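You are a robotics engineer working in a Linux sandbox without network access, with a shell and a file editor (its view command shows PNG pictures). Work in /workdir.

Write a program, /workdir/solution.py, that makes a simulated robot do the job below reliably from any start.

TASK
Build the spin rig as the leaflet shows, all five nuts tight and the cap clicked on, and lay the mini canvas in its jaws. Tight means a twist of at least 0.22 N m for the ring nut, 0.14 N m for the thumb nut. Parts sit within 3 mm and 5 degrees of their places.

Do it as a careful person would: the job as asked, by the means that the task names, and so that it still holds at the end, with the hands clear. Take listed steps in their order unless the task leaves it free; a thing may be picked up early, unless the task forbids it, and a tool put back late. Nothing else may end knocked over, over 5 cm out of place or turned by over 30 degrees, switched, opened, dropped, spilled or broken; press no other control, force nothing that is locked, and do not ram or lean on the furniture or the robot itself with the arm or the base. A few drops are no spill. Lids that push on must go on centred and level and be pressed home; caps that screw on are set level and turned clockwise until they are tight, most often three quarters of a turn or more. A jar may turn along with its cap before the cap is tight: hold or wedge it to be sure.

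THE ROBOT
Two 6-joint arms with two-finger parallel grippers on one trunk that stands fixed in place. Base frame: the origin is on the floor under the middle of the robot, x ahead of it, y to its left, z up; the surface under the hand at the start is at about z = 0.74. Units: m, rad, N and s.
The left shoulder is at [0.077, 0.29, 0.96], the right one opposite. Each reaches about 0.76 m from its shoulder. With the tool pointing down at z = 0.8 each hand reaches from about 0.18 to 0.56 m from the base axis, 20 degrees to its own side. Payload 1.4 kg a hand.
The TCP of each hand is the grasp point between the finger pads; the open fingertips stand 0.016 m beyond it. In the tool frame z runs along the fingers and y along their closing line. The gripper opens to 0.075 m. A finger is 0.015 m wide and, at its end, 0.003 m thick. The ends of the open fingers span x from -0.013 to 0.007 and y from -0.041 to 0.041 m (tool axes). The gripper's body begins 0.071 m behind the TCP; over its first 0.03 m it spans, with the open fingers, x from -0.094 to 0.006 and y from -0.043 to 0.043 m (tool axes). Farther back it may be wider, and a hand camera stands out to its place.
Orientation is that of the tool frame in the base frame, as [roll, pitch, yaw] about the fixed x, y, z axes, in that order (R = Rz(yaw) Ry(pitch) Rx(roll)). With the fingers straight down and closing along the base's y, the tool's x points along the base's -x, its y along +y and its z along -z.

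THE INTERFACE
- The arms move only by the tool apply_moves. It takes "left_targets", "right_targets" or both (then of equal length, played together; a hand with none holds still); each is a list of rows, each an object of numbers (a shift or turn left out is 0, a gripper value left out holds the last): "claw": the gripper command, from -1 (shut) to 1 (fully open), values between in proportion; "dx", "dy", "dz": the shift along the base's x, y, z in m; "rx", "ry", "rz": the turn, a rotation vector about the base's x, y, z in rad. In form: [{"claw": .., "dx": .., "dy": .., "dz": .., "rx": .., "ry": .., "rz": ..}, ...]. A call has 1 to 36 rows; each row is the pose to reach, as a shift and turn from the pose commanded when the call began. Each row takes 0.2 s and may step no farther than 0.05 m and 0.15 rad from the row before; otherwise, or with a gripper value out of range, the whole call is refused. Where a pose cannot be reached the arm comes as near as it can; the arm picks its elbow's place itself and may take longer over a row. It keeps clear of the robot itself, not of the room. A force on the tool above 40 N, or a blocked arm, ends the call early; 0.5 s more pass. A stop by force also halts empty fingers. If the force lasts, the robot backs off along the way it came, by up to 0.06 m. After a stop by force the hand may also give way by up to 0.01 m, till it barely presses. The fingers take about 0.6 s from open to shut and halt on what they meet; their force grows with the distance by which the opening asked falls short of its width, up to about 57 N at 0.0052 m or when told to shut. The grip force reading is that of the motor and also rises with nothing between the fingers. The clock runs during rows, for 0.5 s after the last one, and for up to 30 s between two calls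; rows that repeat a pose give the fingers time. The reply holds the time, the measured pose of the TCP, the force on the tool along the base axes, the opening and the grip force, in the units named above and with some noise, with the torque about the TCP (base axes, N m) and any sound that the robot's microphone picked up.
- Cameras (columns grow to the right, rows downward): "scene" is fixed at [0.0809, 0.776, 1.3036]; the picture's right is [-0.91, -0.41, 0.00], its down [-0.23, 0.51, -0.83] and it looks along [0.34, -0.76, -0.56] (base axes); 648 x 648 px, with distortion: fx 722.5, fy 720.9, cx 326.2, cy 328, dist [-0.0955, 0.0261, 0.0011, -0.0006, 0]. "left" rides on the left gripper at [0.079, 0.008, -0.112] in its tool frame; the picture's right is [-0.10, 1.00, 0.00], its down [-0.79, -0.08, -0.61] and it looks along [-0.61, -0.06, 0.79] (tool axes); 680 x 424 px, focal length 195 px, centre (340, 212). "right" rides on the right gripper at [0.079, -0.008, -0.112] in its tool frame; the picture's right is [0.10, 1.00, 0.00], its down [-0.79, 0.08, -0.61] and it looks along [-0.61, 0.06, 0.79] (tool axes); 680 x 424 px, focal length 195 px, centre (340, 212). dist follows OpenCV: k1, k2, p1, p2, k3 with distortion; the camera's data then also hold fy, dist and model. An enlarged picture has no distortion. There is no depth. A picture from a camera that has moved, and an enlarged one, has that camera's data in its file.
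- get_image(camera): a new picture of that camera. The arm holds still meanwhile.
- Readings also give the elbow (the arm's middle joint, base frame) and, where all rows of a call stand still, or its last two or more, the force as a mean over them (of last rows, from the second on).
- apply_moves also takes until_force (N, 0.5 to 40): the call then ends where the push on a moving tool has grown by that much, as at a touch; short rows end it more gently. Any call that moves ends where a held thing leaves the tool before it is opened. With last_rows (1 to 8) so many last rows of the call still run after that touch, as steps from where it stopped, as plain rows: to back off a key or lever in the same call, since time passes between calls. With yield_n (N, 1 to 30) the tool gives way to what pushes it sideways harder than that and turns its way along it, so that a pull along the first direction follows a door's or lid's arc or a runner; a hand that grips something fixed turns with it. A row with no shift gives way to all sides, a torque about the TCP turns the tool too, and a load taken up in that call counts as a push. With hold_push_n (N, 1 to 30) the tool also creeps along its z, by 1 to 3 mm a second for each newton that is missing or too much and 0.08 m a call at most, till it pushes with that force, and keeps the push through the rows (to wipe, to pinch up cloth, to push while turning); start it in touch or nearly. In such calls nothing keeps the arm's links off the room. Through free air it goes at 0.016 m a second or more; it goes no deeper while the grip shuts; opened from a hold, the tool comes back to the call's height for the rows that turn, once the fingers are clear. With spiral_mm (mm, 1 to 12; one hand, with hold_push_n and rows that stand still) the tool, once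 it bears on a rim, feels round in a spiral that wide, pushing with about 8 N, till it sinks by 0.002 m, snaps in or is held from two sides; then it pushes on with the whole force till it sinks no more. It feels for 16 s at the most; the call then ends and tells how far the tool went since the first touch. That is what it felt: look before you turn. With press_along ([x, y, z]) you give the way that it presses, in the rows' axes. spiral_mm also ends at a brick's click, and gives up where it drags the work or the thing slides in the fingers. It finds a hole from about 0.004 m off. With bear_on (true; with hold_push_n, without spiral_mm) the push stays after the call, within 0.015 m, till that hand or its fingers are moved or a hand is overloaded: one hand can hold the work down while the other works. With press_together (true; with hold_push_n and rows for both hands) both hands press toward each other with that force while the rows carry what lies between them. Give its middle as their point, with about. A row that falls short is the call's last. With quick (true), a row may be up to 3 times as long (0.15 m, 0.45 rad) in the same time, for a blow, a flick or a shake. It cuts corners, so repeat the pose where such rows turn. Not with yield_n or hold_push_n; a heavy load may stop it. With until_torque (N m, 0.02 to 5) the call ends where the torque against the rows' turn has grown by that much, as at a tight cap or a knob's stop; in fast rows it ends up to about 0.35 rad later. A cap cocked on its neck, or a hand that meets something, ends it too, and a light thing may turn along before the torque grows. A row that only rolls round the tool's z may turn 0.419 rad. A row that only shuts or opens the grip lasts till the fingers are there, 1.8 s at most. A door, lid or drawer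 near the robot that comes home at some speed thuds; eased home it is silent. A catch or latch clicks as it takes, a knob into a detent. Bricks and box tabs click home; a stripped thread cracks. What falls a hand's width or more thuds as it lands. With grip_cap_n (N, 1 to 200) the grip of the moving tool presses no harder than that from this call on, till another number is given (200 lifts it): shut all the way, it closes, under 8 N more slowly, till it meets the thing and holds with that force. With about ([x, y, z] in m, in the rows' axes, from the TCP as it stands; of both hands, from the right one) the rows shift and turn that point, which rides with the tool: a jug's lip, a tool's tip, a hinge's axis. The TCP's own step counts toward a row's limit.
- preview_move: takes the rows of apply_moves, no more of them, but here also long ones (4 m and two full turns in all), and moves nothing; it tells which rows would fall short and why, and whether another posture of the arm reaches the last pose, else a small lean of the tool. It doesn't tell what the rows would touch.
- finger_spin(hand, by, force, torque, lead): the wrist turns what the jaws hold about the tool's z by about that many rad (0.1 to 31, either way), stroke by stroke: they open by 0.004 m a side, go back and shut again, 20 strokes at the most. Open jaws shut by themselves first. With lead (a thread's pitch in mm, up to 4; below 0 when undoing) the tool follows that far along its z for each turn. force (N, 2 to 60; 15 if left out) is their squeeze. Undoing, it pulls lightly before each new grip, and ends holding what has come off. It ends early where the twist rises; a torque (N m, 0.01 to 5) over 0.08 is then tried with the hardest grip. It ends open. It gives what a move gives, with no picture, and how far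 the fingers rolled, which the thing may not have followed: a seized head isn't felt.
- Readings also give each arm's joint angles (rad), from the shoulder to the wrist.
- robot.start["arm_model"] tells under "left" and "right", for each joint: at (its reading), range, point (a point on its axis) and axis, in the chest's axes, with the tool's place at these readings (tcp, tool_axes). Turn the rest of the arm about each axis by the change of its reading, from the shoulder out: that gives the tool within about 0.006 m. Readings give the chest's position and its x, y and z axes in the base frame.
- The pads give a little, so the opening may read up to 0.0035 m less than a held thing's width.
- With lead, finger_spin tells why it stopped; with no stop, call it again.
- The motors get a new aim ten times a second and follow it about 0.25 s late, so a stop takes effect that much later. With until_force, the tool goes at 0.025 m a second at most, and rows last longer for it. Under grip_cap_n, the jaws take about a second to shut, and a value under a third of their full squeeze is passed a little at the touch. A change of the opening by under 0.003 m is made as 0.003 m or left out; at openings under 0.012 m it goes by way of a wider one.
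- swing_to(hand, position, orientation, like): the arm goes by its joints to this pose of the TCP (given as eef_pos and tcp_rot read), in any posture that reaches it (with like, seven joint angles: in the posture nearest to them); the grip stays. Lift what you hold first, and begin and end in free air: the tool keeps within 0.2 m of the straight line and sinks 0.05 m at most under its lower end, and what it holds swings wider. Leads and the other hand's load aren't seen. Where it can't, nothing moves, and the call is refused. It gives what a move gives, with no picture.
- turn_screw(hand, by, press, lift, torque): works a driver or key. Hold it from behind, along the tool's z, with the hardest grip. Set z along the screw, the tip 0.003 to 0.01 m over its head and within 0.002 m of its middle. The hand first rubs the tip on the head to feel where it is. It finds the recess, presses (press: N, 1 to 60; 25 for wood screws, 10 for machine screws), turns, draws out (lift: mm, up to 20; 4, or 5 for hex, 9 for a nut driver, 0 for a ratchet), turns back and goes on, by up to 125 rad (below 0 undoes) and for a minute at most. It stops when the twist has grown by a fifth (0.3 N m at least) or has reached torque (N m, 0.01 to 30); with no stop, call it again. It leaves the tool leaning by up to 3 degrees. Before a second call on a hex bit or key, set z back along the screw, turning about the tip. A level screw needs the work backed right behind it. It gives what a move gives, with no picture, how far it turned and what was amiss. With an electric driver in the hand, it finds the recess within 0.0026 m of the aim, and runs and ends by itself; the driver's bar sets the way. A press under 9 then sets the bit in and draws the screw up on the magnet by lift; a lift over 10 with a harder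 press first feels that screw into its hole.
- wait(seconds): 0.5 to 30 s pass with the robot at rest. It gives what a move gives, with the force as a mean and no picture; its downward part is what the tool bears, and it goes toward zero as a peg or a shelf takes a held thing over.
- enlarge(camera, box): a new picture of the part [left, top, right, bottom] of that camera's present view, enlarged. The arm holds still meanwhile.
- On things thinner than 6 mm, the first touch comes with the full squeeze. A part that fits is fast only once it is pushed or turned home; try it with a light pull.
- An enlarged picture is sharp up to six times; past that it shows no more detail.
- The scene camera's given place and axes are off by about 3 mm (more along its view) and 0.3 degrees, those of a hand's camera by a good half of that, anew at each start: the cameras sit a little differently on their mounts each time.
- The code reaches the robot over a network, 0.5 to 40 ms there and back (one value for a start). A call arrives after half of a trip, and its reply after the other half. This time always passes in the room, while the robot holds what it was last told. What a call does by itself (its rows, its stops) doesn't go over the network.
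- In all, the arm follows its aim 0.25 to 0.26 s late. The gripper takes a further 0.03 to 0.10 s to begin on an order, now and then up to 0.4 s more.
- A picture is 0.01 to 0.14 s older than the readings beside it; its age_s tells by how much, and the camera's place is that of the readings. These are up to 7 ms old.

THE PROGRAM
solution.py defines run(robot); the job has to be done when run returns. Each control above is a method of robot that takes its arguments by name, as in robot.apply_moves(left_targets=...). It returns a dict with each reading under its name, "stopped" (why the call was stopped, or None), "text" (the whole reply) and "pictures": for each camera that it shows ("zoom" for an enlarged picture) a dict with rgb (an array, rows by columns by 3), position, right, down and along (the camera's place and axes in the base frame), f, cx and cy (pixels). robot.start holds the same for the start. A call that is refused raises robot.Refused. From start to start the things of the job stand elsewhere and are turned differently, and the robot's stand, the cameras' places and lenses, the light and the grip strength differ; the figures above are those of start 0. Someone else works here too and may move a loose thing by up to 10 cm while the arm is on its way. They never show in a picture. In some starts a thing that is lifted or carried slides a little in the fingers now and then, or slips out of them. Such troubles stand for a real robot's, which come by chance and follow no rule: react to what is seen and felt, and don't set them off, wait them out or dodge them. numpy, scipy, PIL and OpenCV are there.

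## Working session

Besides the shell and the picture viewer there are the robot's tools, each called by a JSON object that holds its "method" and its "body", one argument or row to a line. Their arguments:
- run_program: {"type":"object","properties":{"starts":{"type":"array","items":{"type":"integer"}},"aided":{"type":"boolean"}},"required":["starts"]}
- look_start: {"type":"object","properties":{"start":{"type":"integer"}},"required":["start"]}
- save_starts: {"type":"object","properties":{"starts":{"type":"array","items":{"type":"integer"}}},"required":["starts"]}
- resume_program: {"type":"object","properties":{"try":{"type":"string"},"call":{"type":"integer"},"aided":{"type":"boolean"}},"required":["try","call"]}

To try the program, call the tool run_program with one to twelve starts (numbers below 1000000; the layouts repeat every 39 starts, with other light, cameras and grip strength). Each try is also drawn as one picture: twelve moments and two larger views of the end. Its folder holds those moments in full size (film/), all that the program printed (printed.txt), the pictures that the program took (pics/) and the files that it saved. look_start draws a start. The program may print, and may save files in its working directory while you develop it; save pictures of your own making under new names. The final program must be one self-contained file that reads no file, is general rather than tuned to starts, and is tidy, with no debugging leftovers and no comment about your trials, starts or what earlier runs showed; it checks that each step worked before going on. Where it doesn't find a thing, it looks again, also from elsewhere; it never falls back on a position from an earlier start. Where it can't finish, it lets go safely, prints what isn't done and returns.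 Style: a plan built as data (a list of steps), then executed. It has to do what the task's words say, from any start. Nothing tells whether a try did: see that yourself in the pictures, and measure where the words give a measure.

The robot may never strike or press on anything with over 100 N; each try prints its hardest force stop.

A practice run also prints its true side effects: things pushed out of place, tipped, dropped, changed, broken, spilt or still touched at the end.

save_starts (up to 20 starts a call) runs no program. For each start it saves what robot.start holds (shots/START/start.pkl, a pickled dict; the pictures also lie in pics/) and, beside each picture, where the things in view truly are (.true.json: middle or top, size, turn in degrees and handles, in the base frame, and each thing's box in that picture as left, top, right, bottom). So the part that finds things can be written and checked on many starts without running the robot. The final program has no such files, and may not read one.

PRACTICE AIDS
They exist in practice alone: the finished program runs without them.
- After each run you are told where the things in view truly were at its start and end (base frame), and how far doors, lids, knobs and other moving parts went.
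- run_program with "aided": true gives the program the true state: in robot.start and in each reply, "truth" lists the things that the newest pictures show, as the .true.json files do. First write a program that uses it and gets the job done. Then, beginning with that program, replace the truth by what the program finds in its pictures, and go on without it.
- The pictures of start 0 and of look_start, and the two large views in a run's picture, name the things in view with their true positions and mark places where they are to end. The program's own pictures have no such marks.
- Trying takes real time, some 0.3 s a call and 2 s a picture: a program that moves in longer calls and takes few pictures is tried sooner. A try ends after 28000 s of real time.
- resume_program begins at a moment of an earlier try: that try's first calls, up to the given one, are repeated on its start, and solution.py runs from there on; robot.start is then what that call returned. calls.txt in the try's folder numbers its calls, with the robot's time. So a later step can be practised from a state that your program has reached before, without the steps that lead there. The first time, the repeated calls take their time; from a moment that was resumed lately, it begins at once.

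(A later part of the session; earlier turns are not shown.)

View /workdir/out/a.png

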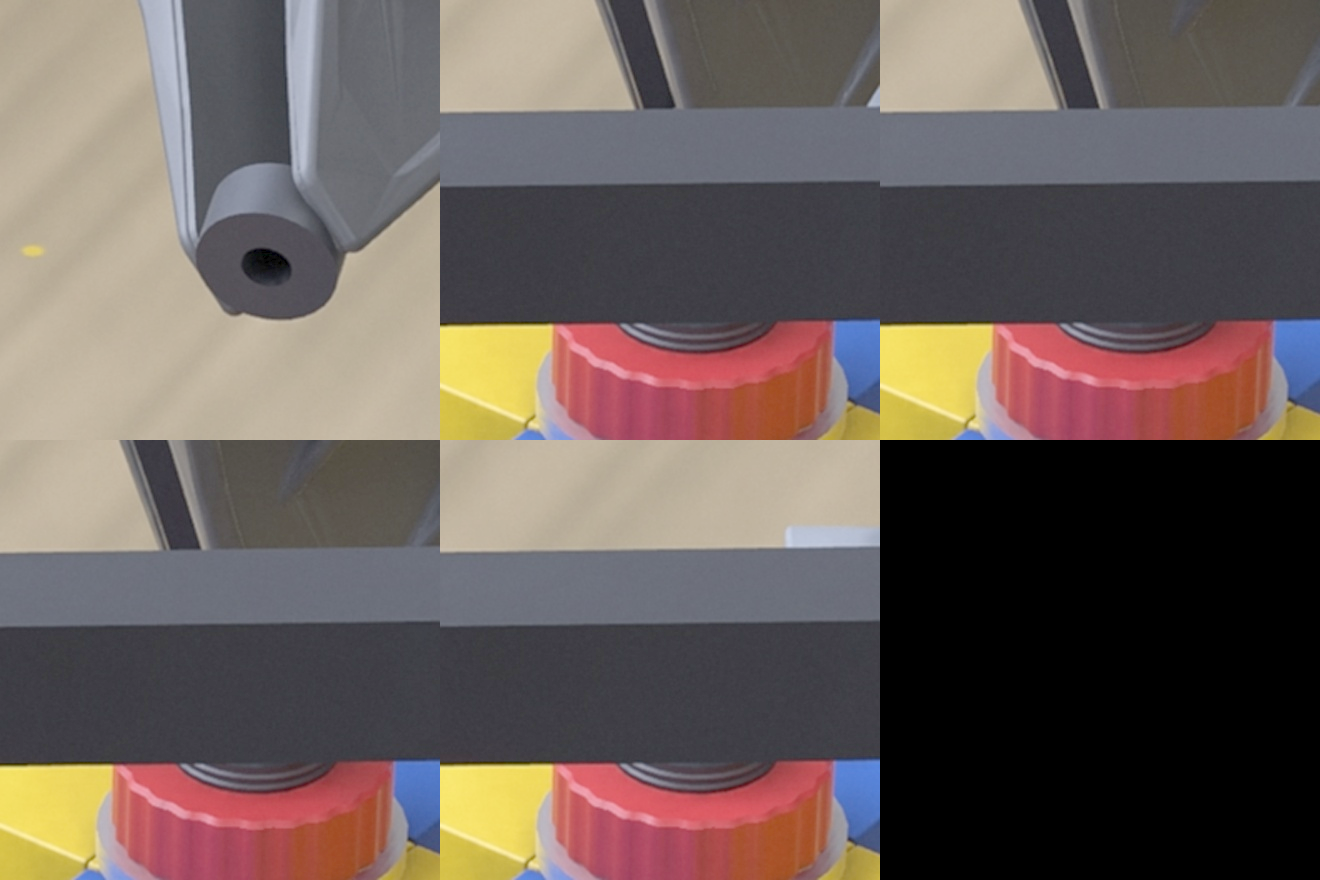

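```bash
cd /workdir && ls && wc -l src/*.py dev/*
```

```text
dev
out
pics
runs
shots
solution.py
src
start0
tools
A stop of one hand resets the commanded pose of BOTH hands. Checkpoint 041 call 522 = ring nut tight (set right arm .command=None after restore).
     94 src/a_head.py
    130 src/b_shape.py
    184 src/c_view.py
     86 src/d_robot.py
     69 src/e_belief.py
    210 src/f_arm.py
     92 src/g_parts.py
    110 src/h_world.py
    213 src/i_find.py
    156 src/j_move.py
    123 src/k_look.py
    106 src/l_grasp.py
    154 src/m_handle.py
    119 src/n_mount.py
     65 src/o_rotor.py
    128 src/p_fetch.py
     97 src/q_screw.py
     53 src/z_plan.py
      0 dev/__pycache__
     28 dev/an2.py
     17 dev/an3.py
      4 dev/an4.py
     47 dev/armerr.py
     28 dev/armfit.py
     28 dev/base0.py
    130 dev/c_view_old.py
     11 dev/chk.py
     12 dev/col.py
     62 dev/det.py
     10 dev/det2.py
     14 dev/det3.py
     13 dev/draw.py
     30 dev/fing.py
     22 dev/fing2.py
     13 dev/go.sh
     71 dev/hooks.py
     13 dev/lagfit.py
     26 dev/lay.py
      3 dev/lg.sh
      9 dev/lib.py
     88 dev/measure.py
      8 dev/off.py
      5 dev/ov.py
     38 dev/play.py
     21 dev/pv.py
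      3 dev/sc.py
     30 dev/t_fine.py
      9 dev/t_go.py
     22 dev/t_kp.py
     15 dev/t_sp.py
     16 dev/t_sw.py
     24 dev/t_thread.py
      2 dev/x.py
   3061 totalwc: dev/__pycache__: Is a directory
```

```bash
cd /workdir && cat src/a_head.py src/b_shape.py src/c_view.py
```

```text
"""Builds the spin rig of the leaflet with two arms and lays the mini canvas in its jaws."""
import itertools
from collections import namedtuple
from contextlib import contextmanager
from functools import cached_property, lru_cache

import cv2
import numpy as np
from scipy.linalg import block_diag
from scipy.spatial import ConvexHull
from scipy.spatial.transform import Rotation

MM = 1e-3
DEG = np.pi / 180
TABLE_Z = 0.74
UP = np.array([0.0, 0.0, 1.0])


class Trouble(Exception):
    """Something did not work; the step may be tried again."""


# ---------------------------------------------------------------- rigid motions

def turn(vector):
    return cv2.Rodrigues(np.asarray(vector, float))[0]


def turn_vector(matrix):
    return Rotation.from_matrix(matrix).as_rotvec()


def pose(position=(0, 0, 0), rotation=None):
    out = np.eye(4)
    out[:3, 3] = position
    if rotation is not None:
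        out[:3, :3] = rotation
    return out


def upright(x, y, z=TABLE_Z, yaw=0.0):
    return pose((x, y, z), turn((0, 0, yaw)))


def inverse(frame):
    return pose(-frame[:3, :3].T @ frame[:3, 3], frame[:3, :3].T)


def carry(frame, points):
    return np.asarray(points, float) @ frame[:3, :3].T + frame[:3, 3]


def nudged(frame, step):
    """The frame shifted by step[:3] and turned about its own origin by step[3:], in its parent's axes."""
    return pose(frame[:3, 3] + step[:3], turn(step[3:6]) @ frame[:3, :3])


def shifted(frame, shift):
    return pose(frame[:3, 3] + shift, frame[:3, :3])


def gap(goal, frame):
    """The step that nudges frame onto goal."""
    return np.r_[goal[:3, 3] - frame[:3, 3], turn_vector(goal[:3, :3] @ frame[:3, :3].T)]


def length(vector):
    return float(np.linalg.norm(vector))


def unit(vector):
    return np.asarray(vector, float) / max(length(vector), 1e-12)


def wrap(angle, period=2 * np.pi):
    return (angle + period / 2) % period - period / 2


def yaw_of(frame):
    return float(np.arctan2(frame[1, 0] - frame[0, 1], frame[0, 0] + frame[1, 1]))


def angle_between(a, b):
    return float(np.arctan2(length(np.cross(a, b)), np.dot(a, b)))


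def aligning(a, b):
    """The smallest rotation that takes direction a to direction b."""
    return turn(unit(np.cross(a, b)) * angle_between(a, b))


def doubts(sideways, height, tilt, yaw):
    """Standard deviations of a pose, given in mm and degrees."""
    return np.array([sideways * MM, sideways * MM, height * MM, tilt * DEG, tilt * DEG, yaw * DEG])
# ---------------------------------------------------------------- shapes

class Shape:
    """A rigid thing as convex solids, which hide and collide, and the edges it shows. Sizes are given in mm."""

    def __init__(self):
        self.drums, self.hulls, self.corners = [], [], []
        self.circles, self.lines, self.sides = [], [], []

    def circle(self, radius, z, x=0.0, y=0.0):
        self.circles.append(np.array([x, y, z, radius]) * MM)
        return self

    def drum(self, radius, z0, z1, x=0.0, y=0.0, rims='both', sides=True):
        drum = np.array([x, y, radius, z0, z1]) * MM
        self.drums.append(drum)
        if sides:
            self.sides.append(drum)
        for z in {'both': (z0, z1), 'top': (z1,), 'foot': (z0,), 'none': ()}[rims]:
            self.circle(radius, z, x, y)
        return self

    def line(self, a, b):
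        self.lines.append(np.array([a, b], float) * MM)
        return self

    def hull(self, corners):
        corners = np.array(corners, float) * MM
        self.hulls.append(np.unique(np.round(ConvexHull(corners).equations, 7), axis=0))
        self.corners.append(corners)
        return self

    def prism(self, outline, y0, y1):
        """A convex outline of (x, z) corners drawn out along y."""
        for (xa, za), (xb, zb) in zip(outline, outline[1:] + outline[:1]):
            self.line((xa, y0, za), (xa, y1, za))
            for y in (y0, y1):
                self.line((xa, y, za), (xb, y, zb))
        return self.hull([(x, y, z) for x, z in outline for y in (y0, y1)])

    def block(self, x0, x1, y0, y1, z0, z1):
        """A box whose edges are not looked for."""
        return self.hull(list(itertools.product((x0, x1), (y0, y1), (z0, z1))))

    def box(self, x0, x1, y0, y1, z0, z1):
        return self.prism([(x0, z0), (x1, z0), (x1, z1), (x0, z1)], y0, y1)

    def edges(self, eye, spacing):
        """Points on all edges that an eye at this place may see, with their directions."""
        points, ways = [], []
        for x, y, z, radius in self.circles:
            count = int(np.clip(2 * np.pi * radius / spacing, 10, 120))
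            a = (np.arange(count) + 0.5) * 2 * np.pi / count
            points.append(np.c_[x + radius * np.cos(a), y + radius * np.sin(a), np.full(count, z)])
            ways.append(np.c_[-np.sin(a), np.cos(a), np.zeros(count)])
        lines = list(self.lines)
        for x, y, radius, z0, z1 in self.sides:
            away = np.hypot(eye[0] - x, eye[1] - y)
            if away > radius * 1.05:
                for side in (-1, 1):
                    a = np.arctan2(eye[1] - y, eye[0] - x) + side * np.arccos(radius / away)
                    lines.append(np.array([[x + radius * np.cos(a), y + radius * np.sin(a), z] for z in (z0, z1)]))
        for a, b in lines:
            count = int(np.clip(length(b - a) / spacing, 1, 50))
            points.append(a + np.outer((np.arange(count) + 0.5) / count, b - a))
            ways.append(np.tile(unit(b - a), (count, 1)))
        return np.vstack(points), np.vstack(ways)

    def hides(self, eye, points, margin):
        """Which points lie behind the solids, grown by margin, as seen from eye."""
        rays = points - eye
        rays[np.abs(rays) < 1e-9] = 1e-9
        hidden = np.zeros(len(points), bool)
        for x, y, radius, z0, z1 in self.drums:
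            ex, ey = eye[0] - x, eye[1] - y
            a = rays[:, 0] ** 2 + rays[:, 1] ** 2
            b = ex * rays[:, 0] + ey * rays[:, 1]
            root = b * b - a * (ex * ex + ey * ey - (radius + margin) ** 2)
            half = np.sqrt(np.maximum(root, 0))
            ta, tb = (z0 - margin - eye[2]) / rays[:, 2], (z1 + margin - eye[2]) / rays[:, 2]
            enter = np.maximum(np.maximum((-b - half) / a, np.minimum(ta, tb)), 0)
            leave = np.minimum(np.minimum((-b + half) / a, np.maximum(ta, tb)), 1)
            hidden |= (root > 0) & (enter < leave)
        for planes in self.hulls:
            speed = rays @ planes[:, :3].T
            speed[np.abs(speed) < 1e-12] = 1e-12
            t = (margin - planes[:, 3] - planes[:, :3] @ eye) / speed
            enter = np.maximum(np.where(speed < 0, t, 0).max(axis=1), 0)
            leave = np.minimum(np.where(speed > 0, t, 1).min(axis=1), 1)
            hidden |= enter < leave
        return hidden

    def distance(self, points):
        """How far points lie outside the solids, at the least."""
        out = np.full(len(points), np.inf)
        for x, y, radius, z0, z1 in self.drums:
            across = np.hypot(points[:, 0] - x, points[:, 1] - y) - radius
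            along = np.maximum(z0 - points[:, 2], points[:, 2] - z1)
            outside = np.hypot(np.maximum(across, 0), np.maximum(along, 0))
            out = np.minimum(out, outside + np.minimum(np.maximum(across, along), 0))
        for planes in self.hulls:
            out = np.minimum(out, (points @ planes[:, :3].T + planes[:, 3]).max(axis=1))
        return out

    @lru_cache(None)
    def skin(self, spacing):
        """Points all over the solids, about this far apart."""
        points = []
        for x, y, radius, z0, z1 in self.drums:
            heights = np.linspace(z0, z1, int((z1 - z0) / spacing) + 2)
            rings = [(radius, z) for z in heights] + [(r, z) for r in np.arange(0, radius, spacing) for z in (z0, z1)]
            for r, z in rings:
                a = np.linspace(0, 2 * np.pi, max(int(2 * np.pi * r / spacing), 8), endpoint=False)
                points.append(np.c_[x + r * np.cos(a), y + r * np.sin(a), np.full(len(a), z)])
        for corners in self.corners:
            points.insert(0, corners)
            for triangle in corners[ConvexHull(corners).simplices]:
                n = int(np.ptp(triangle, axis=0).max() / spacing) + 1
                points.append(np.array([(i, j, n - i - j) for i in range(n + 1) for j in range(n + 1 - i)]) @ triangle / n)
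        points = np.vstack(points)
        _, first = np.unique(np.round(points / (0.6 * spacing)), axis=0, return_index=True)
        return np.vstack(self.corners + [points[first]])

    @cached_property
    def ball(self):
        """Middle and radius of a ball round the shape."""
        points = np.vstack(self.corners + [[(x + r * np.cos(a), y + r * np.sin(a), z) for a in np.arange(8) * np.pi / 4
                                            for z in (z0, z1)] for x, y, r, z0, z1 in self.drums])
        middle = (points.min(axis=0) + points.max(axis=0)) / 2
        return middle, np.linalg.norm(points - middle, axis=1).max()
# ---------------------------------------------------------------- pictures and edge fitting

class View:
    """A picture with its pinhole camera."""

    def __init__(self, rgb, focal, centre):
        self.rgb, self.focal, self.centre = np.ascontiguousarray(rgb[:, :, :3]), float(focal), np.array(centre, float)
        self.height, self.width = self.rgb.shape[:2]
        self.tone = cv2.GaussianBlur(np.sqrt(self.rgb.astype(np.float32) + 12) * 16, (0, 0), 0.7)

    @classmethod
    def of(cls, picture):
        return cls(picture['rgb'], picture['f'], (picture['cx'] - 0.5, picture['cy'] - 0.5))

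    @cached_property
    def halved(self):
        even = self.rgb[:self.height // 2 * 2, :self.width // 2 * 2]
        return View(cv2.resize(even, None, fx=0.5, fy=0.5, interpolation=cv2.INTER_AREA), self.focal / 2,
                    (self.centre - 0.5) / 2)

    def level(self, halvings):
        return self.halved.level(halvings - 1) if halvings > 0 else self

    def project(self, points):
        return points[..., :2] / np.maximum(points[..., 2:], 1e-3) * self.focal + self.centre

    def rays(self, pixels):
        flat = (np.asarray(pixels, float) - self.centre) / self.focal
        return np.concatenate([flat, np.ones(flat.shape[:-1] + (1,))], axis=-1)

    def holds(self, pixels, border=2):
        return ((pixels[..., 0] > border) & (pixels[..., 0] < self.width - 1 - border)
                & (pixels[..., 1] > border) & (pixels[..., 1] < self.height - 1 - border))

    def steps_across(self, pixels, normals, reach):
        """How sharply the colour changes along each normal, at whole pixels from -reach to reach."""
        offsets = np.arange(-reach - 1, reach + 2)
        tangents = normals[:, ::-1] * (1, -1)
        line = pixels[:, None] + offsets[None, :, None] * normals[:, None]
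        profile = sum(sample(self.tone, line + k * tangents[:, None]) for k in (-1.5, 0, 1.5)) / 3
        return np.linalg.norm(profile[:, 2:] - profile[:, :-2], axis=2) / 2

    def edginess(self, pixels, normals):
        """From 0 to 1, how clearly there is an edge at each of these rows of pixels."""
        contrast = np.linalg.norm(sample(self.tone, pixels + normals) - sample(self.tone, pixels - normals), axis=2)
        return contrast / (contrast + 20)


def sample(image, pixels):
    return cv2.remap(image, pixels.astype(np.float32), None, cv2.INTER_LINEAR, borderMode=cv2.BORDER_REPLICATE)


Term = namedtuple('Term', 'view shape frame blockers')
Term.__doc__ = 'A shape at a pose before the camera of a view; blockers are (shape, pose, margin) of what may hide it.'
Fit = namedtuple('Fit', 'steps information pull support counts')
EDGE_FLOOR = 2.0


def may_cover(a, frame_a, b, frame_b):
    """Whether two shapes before a camera may cover one another."""
    def cone(shape, frame):
        middle = carry(frame, shape.ball[0])
        return unit(middle), np.arcsin(shape.ball[1] / length(middle)) if length(middle) > shape.ball[1] else np.pi
    (way_a, half_a), (way_b, half_b) = cone(a, frame_a), cone(b, frame_b)
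    return way_a @ way_b > np.cos(min(half_a + half_b, np.pi)) - 1e-9


def unhidden(seen, blockers):
    """Which points before the camera no blocker hides."""
    keep = np.ones(len(seen), bool)
    for shape, frame, margin in blockers:
        back = inverse(frame)
        keep &= ~shape.hides(back[:3, 3], carry(back, seen), margin)
    return keep


def visible_edges(term, spacing=5.0):
    """The edge points of a term that are in sight: their places before the camera, pixels and normals."""
    view, shape, frame, blockers = term
    eye = inverse(frame)[:3, 3]
    points, ways = shape.edges(eye, spacing * max(frame[2, 3], 0.05) / view.focal)
    seen, ways = carry(frame, points), ways @ frame[:3, :3].T
    pixels = view.project(seen)
    along = view.project(seen + ways * 0.1 * MM) - pixels
    size = np.linalg.norm(along, axis=1)
    keep = (seen[:, 2] > 0.03) & view.holds(pixels, 3) & (size * seen[:, 2] > 0.025 * MM * view.focal)
    keep[keep] = unhidden(seen[keep], [(shape, frame, -0.15 * MM)] + blockers)
    return seen[keep], pixels[keep], (along[keep] / size[keep, None])[:, ::-1] * (1, -1)


def edge_slopes(view, seen, normals, origin):
    """How far edge points move across their edges, in pixels, when their shape is nudged."""
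    across = normals * view.focal / seen[:, 2:]
    by_shift = np.c_[across, -(across * seen[:, :2]).sum(axis=1) / seen[:, 2]]
    return np.c_[by_shift, np.cross(seen - origin, by_shift)]


def nearest_edges(view, pixels, normals, reach):
    """For each point the offset of the likeliest edge along its normal, and a weight for it."""
    steps = view.steps_across(pixels, normals, reach + 1)
    middle = steps[:, 1:-1]
    peak = (middle >= steps[:, :-2]) & (middle > steps[:, 2:]) & (middle > EDGE_FLOOR)
    offsets = np.arange(-reach, reach + 1)
    merit = peak * middle / (middle + 12) * np.exp(-0.5 * (offsets / (0.7 * reach)) ** 2)
    best = merit.argmax(axis=1)
    rows = np.arange(len(best))
    before, at, after = steps[rows, best], steps[rows, best + 1], steps[rows, best + 2]
    fine = 0.5 * (before - after) / np.minimum(before - 2 * at + after, -1e-6)
    return offsets[best] + np.clip(fine, -0.5, 0.5), (merit[rows, best] > 0) * at / (at + 6)


def fit_edges(terms, cov, rounds, start=None):
    """Nudges the terms till they lie on the edges in their pictures.

    cov tells how far, and how much together, they are expected to be off. rounds lists how often the picture
    is halved and how many of its pixels far an edge is sought.
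    """
    count = len(terms)
    steps = np.zeros((count, 6)) if start is None else np.array(start, float).reshape(count, 6)
    information, pull = np.zeros((count, 6, 6)), np.zeros((count, 6))
    support, counts = np.zeros(count), np.zeros(count, int)
    for halvings, reach in rounds:
        frames, found = [nudged(term.frame, step) for term, step in zip(terms, steps)], []
        for i, term in enumerate(terms):
            view = term.view.level(halvings)
            others = [(other.shape, frames[j], -0.15 * MM) for j, other in enumerate(terms) if j != i
                      and other.view is term.view and may_cover(term.shape, frames[i], other.shape, frames[j])]
            seen, pixels, normals = visible_edges(Term(view, term.shape, frames[i], term.blockers + others),
                                                  3.0 if halvings else 4.0)
            counts[i], support[i], information[i], pull[i] = len(seen), 0, 0, 0
            if len(seen):
                offsets, weights = nearest_edges(view, pixels, normals, reach)
                support[i] = np.mean((weights > 0.3) * (np.abs(offsets) < 1.3))
                slopes = edge_slopes(view, seen, normals, frames[i][:3, 3])
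                found.append((i, slopes, offsets + slopes @ steps[i], weights * min(1.0, np.sqrt(40 / len(seen)))))
        for scale in np.array([1.0, 0.6, 0.4, 0.3]) * max(reach, 3):
            for i, slopes, goal, weights in found:
                trusted = slopes.T * weights / (1 + ((goal - slopes @ steps[i]) / scale) ** 2) ** 2
                information[i], pull[i] = trusted @ slopes, trusted @ goal
            steps = np.linalg.solve(np.eye(6 * count) + cov @ block_diag(*information), cov @ pull.ravel()).reshape(-1, 6)
    return Fit(steps, information, pull, support, counts)


def search_edges(term, cov, rng, draws=700):
    """Draws nudges of one term as cov expects them and narrows down on the one that meets the most edges."""
    best, spread = np.zeros(6), 1.3
    values, vectors = np.linalg.eigh(cov)
    root, place = vectors * np.sqrt(np.maximum(values, 0)), np.zeros(6)
    for _ in range(4):
        frame = nudged(term.frame, best)
        seen, pixels, normals = visible_edges(term._replace(frame=frame))
        if len(seen) < 8:
            break
        stride = len(seen) // 120 + 1
        seen, normals = seen[::stride], normals[::stride]
        wander = spread * np.sqrt(np.mean(np.sum((edge_slopes(term.view, seen, normals, frame[:3, 3]) @ root) ** 2, axis=1)))
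        if wander < 1.0:
            break
        halvings = int(np.clip(np.log2(max(wander, 1) / 3), 0, np.log2(max(np.ptp(pixels, axis=0).max() / 24, 1))))
        view = term.view.level(min(halvings, 3))
        places = place + np.vstack([np.zeros(6), spread * rng.standard_normal((draws, 6))])
        moves = places @ root.T - best
        turned = np.einsum('kij,nj->kni', Rotation.from_rotvec(moves[:, 3:]).as_matrix(), seen - frame[:3, 3])
        spots = view.project(turned + frame[:3, 3] + moves[:, None, :3])
        merit = np.mean(view.edginess(spots, normals), axis=1) - 0.002 * np.sum(places[:, values > 1e-9] ** 2, axis=1)
        place = places[merit.argmax()]
        best, spread = root @ place, spread * 0.45
    return best


def search_all(terms, cov, stride, rng, draws):
    """Searches for one body after the other, each narrowing down the next. stride terms in a row show the same body."""
    start, counts = np.zeros(len(cov)), np.reshape([len(visible_edges(term)[0]) for term in terms], (-1, stride))
    for body in np.argsort(-counts.max(axis=1)):
        index = body * stride + counts[body].argmax()
        own, frames = slice(6 * index, 6 * index + 6), [nudged(term.frame, step) for term, step in zip(terms, start.reshape(-1, 6))]
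        others = [(terms[i].shape, frames[i], 0.0) for i in range(0, len(terms), stride) if i != body * stride
                  and may_cover(terms[i].shape, frames[i], terms[index].shape, frames[index])]
        term = terms[index]._replace(frame=frames[index], blockers=terms[index].blockers + others)
        if counts[body].max() >= 12:
            gain = cov[:, own] @ np.linalg.inv(cov[own, own] + np.diag(doubts(0.02, 0.02, 0.02, 0.02) ** 2))
            start = start + gain @ search_edges(term, cov[own, own], rng, draws)
            cov = cov - 0.93 * gain @ cov[own]
    return start
```

```bash
cd /workdir && cat src/d_robot.py src/e_belief.py src/f_arm.py
```

```text
# ---------------------------------------------------------------- the robot's build

SHOULDERS = {'left': np.array([0.06, 0.3, 0.96]), 'right': np.array([0.06, -0.3, 0.96])}
SHOULDER_OUT, UPPER_ARM, FOREARM, WRIST, ELBOW_BEND = 0.02, 0.264, 0.25224, 0.074, 0.24013
TOOL_POINT = np.array([0.044, 0.0, 0.1663])
JOINT_LOW = np.array([-2.4, -1.536, 0.42, -1.536, -1.536, -2.059])
JOINT_HIGH = np.array([2.4, 2.059, 3.054, 1.536, 1.536, 2.059])
JOINT_AXES = (2, 1, 1, 1, 0, 2)
LINK_LOADS = ((1, 12.0, UPPER_ARM / 2), (2, 10.0, FOREARM / 2), (3, 6.0, 0.04), (5, 10.0, 0.06))
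FULL_OPENING = 0.075
FINGER_END = 0.016


def link_frames(side, joints):
    """The frames of the six links and of the tool, for one posture or many."""
    joints = np.asarray(joints, float)
    angles = joints + (0, 0, -ELBOW_BEND, ELBOW_BEND, 0, 0)
    places = (SHOULDERS[side], (SHOULDER_OUT, 0, 0), (0, 0, UPPER_ARM), (0, 0, FOREARM), (0, 0, WRIST), (0, 0, 0))
    frame, frames = np.eye(4), []
    for i, (axis, place) in enumerate(zip(JOINT_AXES, places)):
        step = np.tile(pose(place), joints.shape[:-1] + (1, 1))
        a, b = (axis + 1) % 3, (axis + 2) % 3
        step[..., a, a] = step[..., b, b] = np.cos(angles[..., i])
        step[..., b, a] = np.sin(angles[..., i])
        step[..., a, b] = -step[..., b, a]
        frame = frame @ step
        frames.append(frame)
    return np.stack(frames + [frame @ pose(TOOL_POINT)], axis=-3)


def tool_frame(side, joints):
    return link_frames(side, joints)[..., 6, :, :]


def solve_joints(side, tool):
    """The joint angles for one tool pose or many; the elbow's is out of range where the arm is too short."""
    wrist = tool[..., :3, 3] - tool[..., :3, :3] @ TOOL_POINT - SHOULDERS[side]
    swing = np.arctan2(wrist[..., 1], wrist[..., 0])
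    cos, sin = np.cos(swing)[..., None], np.sin(swing)[..., None]
    outward, sideways = cos * tool[..., 0, :3] + sin * tool[..., 1, :3], cos * tool[..., 1, :3] - sin * tool[..., 0, :3]
    pitch = np.arctan2(outward[..., 2], tool[..., 2, 2]) % (2 * np.pi)
    out = np.hypot(wrist[..., 0], wrist[..., 1]) - SHOULDER_OUT - WRIST * np.sin(pitch)
    up = wrist[..., 2] - WRIST * np.cos(pitch)
    bend = np.arccos(np.clip((out ** 2 + up ** 2 - UPPER_ARM ** 2 - FOREARM ** 2) / (2 * UPPER_ARM * FOREARM), -1, 1))
    shoulder = np.arctan2(out, up) - np.arctan2(FOREARM * np.sin(bend), UPPER_ARM + FOREARM * np.cos(bend))
    return np.stack([swing, shoulder, bend + ELBOW_BEND, pitch - shoulder - bend - ELBOW_BEND,
                     -np.arcsin(np.clip(sideways[..., 2], -1, 1)), np.arctan2(sideways[..., 0], sideways[..., 1])], axis=-1)


def gravity_torques(frames):
    """Roughly what each joint bears, in N m."""
    torques = np.zeros(frames.shape[:-3] + (6,))
    for link, weight, along in LINK_LOADS:
        middle = frames[..., link, :3, 3] + along * frames[..., link, :3, 2]
        for joint in range(1, link + 1):
            moment = np.cross(middle - frames[..., joint, :3, 3], -weight * UP)
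            torques[..., joint] += np.sum(moment * frames[..., joint, :3, JOINT_AXES[joint]], axis=-1)
    return torques


def hand_pose(position, heading, tilt=0.0):
    """The tool with its camera looking toward heading, and its fingers leaning that way by tilt from straight down."""
    return pose(position, turn((0, 0, heading)) @ turn((0, np.pi - tilt, 0)))


def finger_shape(sign):
    """One finger in tool axes, its pad at y = 0."""
    levels = ((16, -5, 5.5, 3), (-11, -25, 6.5, 8.5), (-55, -60, 7.5, 27))
    shape = Shape()
    for pair in zip(levels, levels[1:]):
        shape.hull([(x, sign * y, z) for z, x0, x1, thick in pair for x in (x0, x1) for y in (0, thick)])
    for a, b in (((-4.8, 0, 16), (-34.8, 0, -24)), ((5.5, 0, 15.6), (-4.8, 0, 16)),
                 ((5.5, 2.8, 15.9), (5.5, 7.9, -10.8)), ((5.5, 7.9, -10.8), (5.5, 13.3, -21.5))):
        shape.line(np.multiply(a, (1, sign, 1)), np.multiply(b, (1, sign, 1)))
    return shape


FINGERS = {sign: finger_shape(sign) for sign in (-1, 1)}
FINGER_ROOTS = {sign: Shape().block(-95, 8, 0, sign * 28, -71, -55) for sign in (-1, 1)}
PALM = Shape().block(-92, 2, -50, 50, -95, -58).drum(31, -200, -95, -44).block(-100, -70, -16, 16, -132, -95)
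CAMERA_STALK = Shape().block(-15, 70, -14, 14, -133, -113).block(68, 106, -22, 22, -142, -103)
ARM_LINKS = {1: Shape().block(-38, 38, -42, 42, 20, 300),
             2: Shape().hull([(x, y, z) for z, x0 in ((-40, -95), (285, -38)) for x in (x0, 38) for y in (-42, 42)]),
             3: Shape().block(-82, 36, -36, 36, -35, 108)}
PLATFORM = Shape().block(-75, 167, -437, 437, 788, 855).drum(45, 855, 1500)
PEDESTALS = Shape().drum(68, 855, 1060, 60, 300).drum(68, 855, 1060, 60, -300)
# ---------------------------------------------------------------- what is known of where things are

def moved_about(slopes, origin, point):
    """Slopes of a rigid motion about origin, restated about point."""
    return np.vstack([slopes[:3] + np.cross(slopes[3:].T, point - origin).T, slopes[3:]])


class Belief:
    """The joint uncertainty of all that is estimated: the errors of both arms and the poses of all bodies."""

    def __init__(self):
        self.cov = np.zeros((0, 0))
        self.members = []

    def enrol(self, member, sigma):
        member.slot = np.arange(len(self.cov), len(self.cov) + len(sigma))
        self.cov = block_diag(self.cov, np.diag(np.square(sigma)))
        self.members.append(member)

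    def fade(self, slot, keep, sigma):
        """Keeps this share of what is known of some numbers and adds fresh doubt."""
        self.cov[slot] *= keep
        self.cov[:, slot] *= keep
        self.cov[slot, slot] += np.square(sigma)

    def slopes(self, camera, body):
        """How the body's pose before the camera depends on all estimated numbers."""
        point, back = body.frame()[:3, 3], camera.frame()[:3, :3].T
        slopes = body.slopes(point) - camera.slopes(point)
        return np.vstack([back @ slopes[:3], back @ slopes[3:]])

    def absorb(self, slopes, cov, information, pull):
        """Takes in a measurement of quantities with these slopes and this expected scatter."""
        gain = np.linalg.solve((np.eye(len(cov)) + information @ cov).T, slopes @ self.cov).T
        change = gain @ pull
        self.cov -= gain @ information @ slopes @ self.cov
        self.cov = (self.cov + self.cov.T) / 2
        for member in self.members:
            member.correct(change[member.slot])


class Body:
    """Something with an uncertain pose on its parent: another body, an arm, or None for the room."""

    def __init__(self, belief, shape, parent, local, sigma):
        self.belief, self.shape, self.parent, self.local = belief, shape, parent, local
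        belief.enrol(self, sigma)

    def frame(self):
        return self.local if self.parent is None else self.parent.frame() @ self.local

    def put(self, parent, frame, sigma):
        """Starts afresh from this pose in the room, riding on parent."""
        self.parent, self.local = parent, frame if parent is None else inverse(parent.frame()) @ frame
        self.belief.fade(self.slot, 0, sigma)

    def doubt(self, sigma):
        self.belief.fade(self.slot, 1, sigma)

    def slopes(self, point):
        if self.parent is None:
            slopes, axes = np.zeros((6, len(self.belief.cov))), np.eye(3)
        else:
            slopes, axes = self.parent.slopes(point), self.parent.frame()[:3, :3]
        slopes[:, self.slot] += moved_about(block_diag(axes, axes), self.frame()[:3, 3], point)
        return slopes

    def correct(self, change):
        self.local = nudged(self.local, change)
# ---------------------------------------------------------------- one arm

OFFSET, SAG, PLAY, WOBBLE = (slice(6 * i, 6 * i + 6) for i in range(4))
FOOT_SHIFT, TOOL_SHIFT = slice(24, 27), slice(27, 30)
WOBBLE_SIGMA = np.array([1.5, 2.0, 2.0, 3.0, 3.0, 3.0]) * 1e-3
ARM_SIGMA = np.r_[0.015, 0.02, 0.025, 0.05, 0.05, 0.06, 0, 0.002, 0.004, 0.015, 0.015, 0, [0.0012] * 6,
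                  WOBBLE_SIGMA, [2 * MM] * 3, [2 * MM] * 3]
HALF_PLAY = 0.002
LAG_TERMS = np.array([[0, 0, 5.8, 0], [-1.5, -0.3, 3.5, 2], [-2, 0, 5.5, 1.9], [0, -3, 10, 4], [0, -22, 6.7, 32], [0, 0, 10.5, 0]]) * 1e-3
LAG_SIGMA = np.array([[2, 0, 2, 0], [3, 0.4, 3, 0.4], [3, 0.7, 3, 0.6], [3, 8, 3, 8], [2, 10, 2, 10], [2, 0, 3, 0]]) * 1e-3
LAG_SCATTER = np.array([2.5, 4.5, 6.5, 5, 3, 3.5]) * 1e-3
STILL = 0.0012
STIFFNESS = np.array([80.0, 80.0, 80.0, 10.0, 10.0, 10.0])
ROW_SHIFT, ROW_TURN, MOST_ROWS = 0.047, 0.14, 36
ROW_KEYS = ('dx', 'dy', 'dz', 'rx', 'ry', 'rz')


class Friction:
    """Learns how far each motor trails its aim, by the way it runs and the load it bears."""

    def __init__(self):
        self.terms, self.cov = LAG_TERMS.copy(), np.array([np.diag(sigma ** 2) for sigma in LAG_SIGMA])

    @staticmethod
    def causes(load, way):
        return np.stack(np.broadcast_arrays(1.0, load, way, way * np.abs(load)), axis=-1)

    def lag(self, load, way):
        return np.sum(self.causes(load, way) * self.terms, axis=-1)

    def learn(self, load, way, lag, moved):
        surprise = np.clip(lag - self.lag(load, way), -2.5 * LAG_SCATTER, 2.5 * LAG_SCATTER)
        for joint in np.flatnonzero(moved | (way * surprise > LAG_SCATTER)):
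            causes, cov = self.causes(load, way)[joint], self.cov[joint] + np.diag([0.0005, 0, 0.0005, 0]) ** 2
            gain = cov @ causes / (causes @ cov @ causes + LAG_SCATTER[joint] ** 2)
            self.terms[joint] += gain * surprise[joint]
            self.cov[joint] = cov - np.outer(gain, causes @ cov)


class Arm:
    """Moves one arm, knows how its links stand against the readings, and makes up for friction and play."""

    def __init__(self, robot, side, belief):
        self.robot, self.side, self.belief = robot, side, belief
        self.errors = np.zeros(len(ARM_SIGMA))
        self.errors[PLAY] = HALF_PLAY * np.array([1, 0.3, 0.3, 1, 1, 1])
        self.friction = Friction()
        self.last_way = np.zeros(6)
        self.motors = self.motors_in(robot.start)
        self.command, self.claw, self.partner = None, 1.0, None
        self.grasp, self.held, self.grip_width, self.heard = None, None, 0.0, ''
        belief.enrol(self, ARM_SIGMA)
        self.fingers = {sign: Body(belief, FINGERS[sign], self, np.eye(4), np.zeros(6)) for sign in FINGERS}
        self.read(robot.start)
        picture = robot.start['pictures'][side]
        axes = Rotation.from_matrix(np.column_stack([picture['right'], picture['down'], picture['along']]))
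        mount = inverse(tool_frame(side, self.motors)) @ pose(picture['position'], axes.as_matrix())
        self.camera = Body(belief, None, self, mount, doubts(2, 2, 0.2, 0.2))
        self.lens = View.of(picture)

    def motors_in(self, reply):
        rotation = Rotation.from_euler('xyz', reply[self.side + '_tcp_rot']).as_matrix()
        return solve_joints(self.side, pose(reply[self.side + '_eef_pos'], rotation))

    def read(self, reply):
        motors = self.motors_in(reply)
        travel = motors - self.motors
        self.take_stance(motors, np.clip(self.last_way + travel * (np.abs(travel) > 0.0006) / HALF_PLAY, -1, 1),
                         reply[self.side + '_opening'])
        self.force, self.torque = np.array(reply[self.side + '_ft_force']), np.array(reply[self.side + '_torque'])

    def stance(self):
        return self.motors, self.last_way, self.opening

    def take_stance(self, motors, last_way, opening):
        """Notes where the motors stand; the farther they have gone, the less is known of the links' wobble."""
        keep = np.exp(-np.abs(motors - self.motors).max() / 0.8)
        self.errors[WOBBLE] *= keep
        self.belief.fade(self.slot[WOBBLE], keep, np.sqrt((1 - keep ** 2) * WOBBLE_SIGMA ** 2 + 0.0005 ** 2))
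        self.motors, self.last_way, self.opening, self.known = motors, last_way, opening, None
        for sign, finger in self.fingers.items():
            finger.local = pose((0, sign * opening / 2, 0))

    def in_range(self, joints, margin=0.04):
        return np.clip(joints, JOINT_LOW + self.errors[OFFSET] + margin, JOINT_HIGH + self.errors[OFFSET] - margin)

    def load(self, joints):
        return gravity_torques(link_frames(self.side, joints))

    def twist(self, joints):
        """How far the links stand from the motors' angles, play aside."""
        return self.errors[OFFSET] + self.errors[WOBBLE] + self.errors[SAG] * self.load(joints)

    def joints(self):
        if self.known is None:
            joints = self.motors + self.twist(self.motors) - self.errors[PLAY] * self.last_way
            self.known = joints, self.tool_at(joints)
        return self.known[0].copy()

    def frame(self):
        self.joints()
        return self.known[1]

    def tool_at(self, joints):
        return pose(self.errors[FOOT_SHIFT]) @ tool_frame(self.side, joints) @ pose(self.errors[TOOL_SHIFT])

    def joints_for(self, tool):
        return solve_joints(self.side, pose(-self.errors[FOOT_SHIFT]) @ tool @ pose(-self.errors[TOOL_SHIFT]))

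    def leeway(self, joints):
        """How far the nearest motor is from the end of its range."""
        motors = joints - self.errors[OFFSET]
        return np.minimum(motors - JOINT_LOW, JOINT_HIGH - motors).min(axis=-1)

    def slopes(self, point):
        frames = link_frames(self.side, self.joints())
        axes = np.array([frames[i, :3, axis] for i, axis in enumerate(JOINT_AXES)])
        by_joint = np.vstack([np.cross(axes, point - frames[:6, :3, 3]).T, axes.T])
        slopes = np.zeros((6, len(self.belief.cov)))
        slopes[:, self.slot] = np.hstack([by_joint, by_joint * gravity_torques(frames), -by_joint * self.last_way, by_joint,
                                          np.eye(6, 3), np.vstack([frames[6, :3, :3], np.zeros((3, 3))])])
        return slopes

    def correct(self, change):
        self.errors, self.known = self.errors + change, None

    def call(self, name, **arguments):
        """Any control of the robot that leaves this arm's commanded pose unknown."""
        self.command = None
        reply = getattr(self.robot, name)(**arguments)
        self.read(reply)
        self.heard += ' '.join(line for line in reply['text'].splitlines() if 'sound' in line.lower() or 'click' in line)
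        return reply

    def anchor(self):
        """Makes the pose in which the arm stands its commanded pose."""
        aim = tool_frame(self.side, np.clip(self.motors + self.friction.lag(self.load(self.motors), 0), JOINT_LOW + 0.004, JOINT_HIGH - 0.004))
        self.call('swing_to', hand=self.side, position=aim[:3, 3].tolist(),
                  orientation=Rotation.from_matrix(aim[:3, :3]).as_euler('xyz').tolist())
        self.command = aim

    def send(self, aims, **options):
        """Commands these tool poses, one a row. Tells whether all rows ran."""
        aims = list(aims)
        while aims:
            steps = [gap(aim, self.command) for aim in aims[:MOST_ROWS]]
            steps = list(itertools.takewhile(lambda step: length(step[3:]) < 2.9, steps))
            rows = [dict(zip(ROW_KEYS, step.tolist()), claw=self.claw) for step in steps]
            reply = self.call('apply_moves', **{self.side + '_targets': rows}, **options)
            if reply['stopped'] or 'out of reach' in reply['text']:
                self.partner.command = None
                return False
            self.command, aims = aims[len(rows) - 1], aims[len(rows):]
        return True

    def bend_for(self, force, point):
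        """How far the motors must be aimed beyond their places to push with this force at a point."""
        frames = link_frames(self.side, self.joints())
        return np.array([np.cross(frames[i, :3, axis], point - frames[i, :3, 3]) @ force for i, axis in enumerate(JOINT_AXES)]) / STIFFNESS

    def follow(self, path, rest=2, free=True, bend=np.zeros(6), **options):
        """Takes the links through these joint angles, one a row. Tells whether all rows ran."""
        if self.command is None:
            self.anchor()
        lean = np.atleast_2d(bend)[-1]
        at, way, before, places, ways = self.joints(), np.sign(lean) * (np.abs(lean) > STILL), self.motors, [], []
        for joints in path:
            moving = np.abs(joints - at) > STILL
            way = np.where(moving, np.sign(joints - at), way)
            at = np.where(moving | (way * (joints - at) > 0), joints, at)
            places.append(at)
            ways.append(way)
        places, ways, aims = np.array(places), np.array(ways), [solve_joints(self.side, self.command)]
        motors = places - self.twist(places) + self.errors[PLAY] * np.where(ways == 0, self.last_way, ways)
        for aim in np.clip(motors + bend + self.friction.lag(self.load(places), ways), JOINT_LOW + 0.004, JOINT_HIGH - 0.004):
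            aims += list(self.rows_between(aims[-1], aim))
        done = self.send(tool_frame(self.side, np.array(aims[1:] + aims[-1:] * rest)), **options)
        if done and len(path) > 3:
            self.last_way = np.where(np.abs(path[-1] - path[-4]) > 0.02, way, self.last_way)
            self.known = None
        if done and free and rest:
            self.friction.learn(self.load(at), way, aims[-1] - self.motors, way * (self.motors - before) > 0.004)
        return done

    def rows_between(self, start, end):
        """Joint angles from start to end in as few rows as the robot takes."""
        for count in itertools.count(1):
            joints = np.linspace(start, end, count + 1)
            tools = tool_frame(self.side, joints)
            steps = [gap(b, a) for a, b in zip(tools, tools[1:])]
            if all(length(step[:3]) < ROW_SHIFT and length(step[3:]) < ROW_TURN for step in steps):
                return joints[1:]

    def open_to(self, opening):
        self.claw = float(np.clip(2 * opening / FULL_OPENING - 1, -1, 1))
        self.work_fingers()

    def shut(self, force):
        self.claw = -1.0
        self.work_fingers(grip_cap_n=force)
        self.grip_width = self.opening

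    def work_fingers(self, **options):
        if self.command is None:
            self.anchor()
        self.send([self.command], **options)

    def picture(self, box=None):
        reply = self.robot.get_image(camera=self.side) if box is None else self.robot.enlarge(camera=self.side, box=box)
        return View.of(next(iter(reply['pictures'].values())))
```

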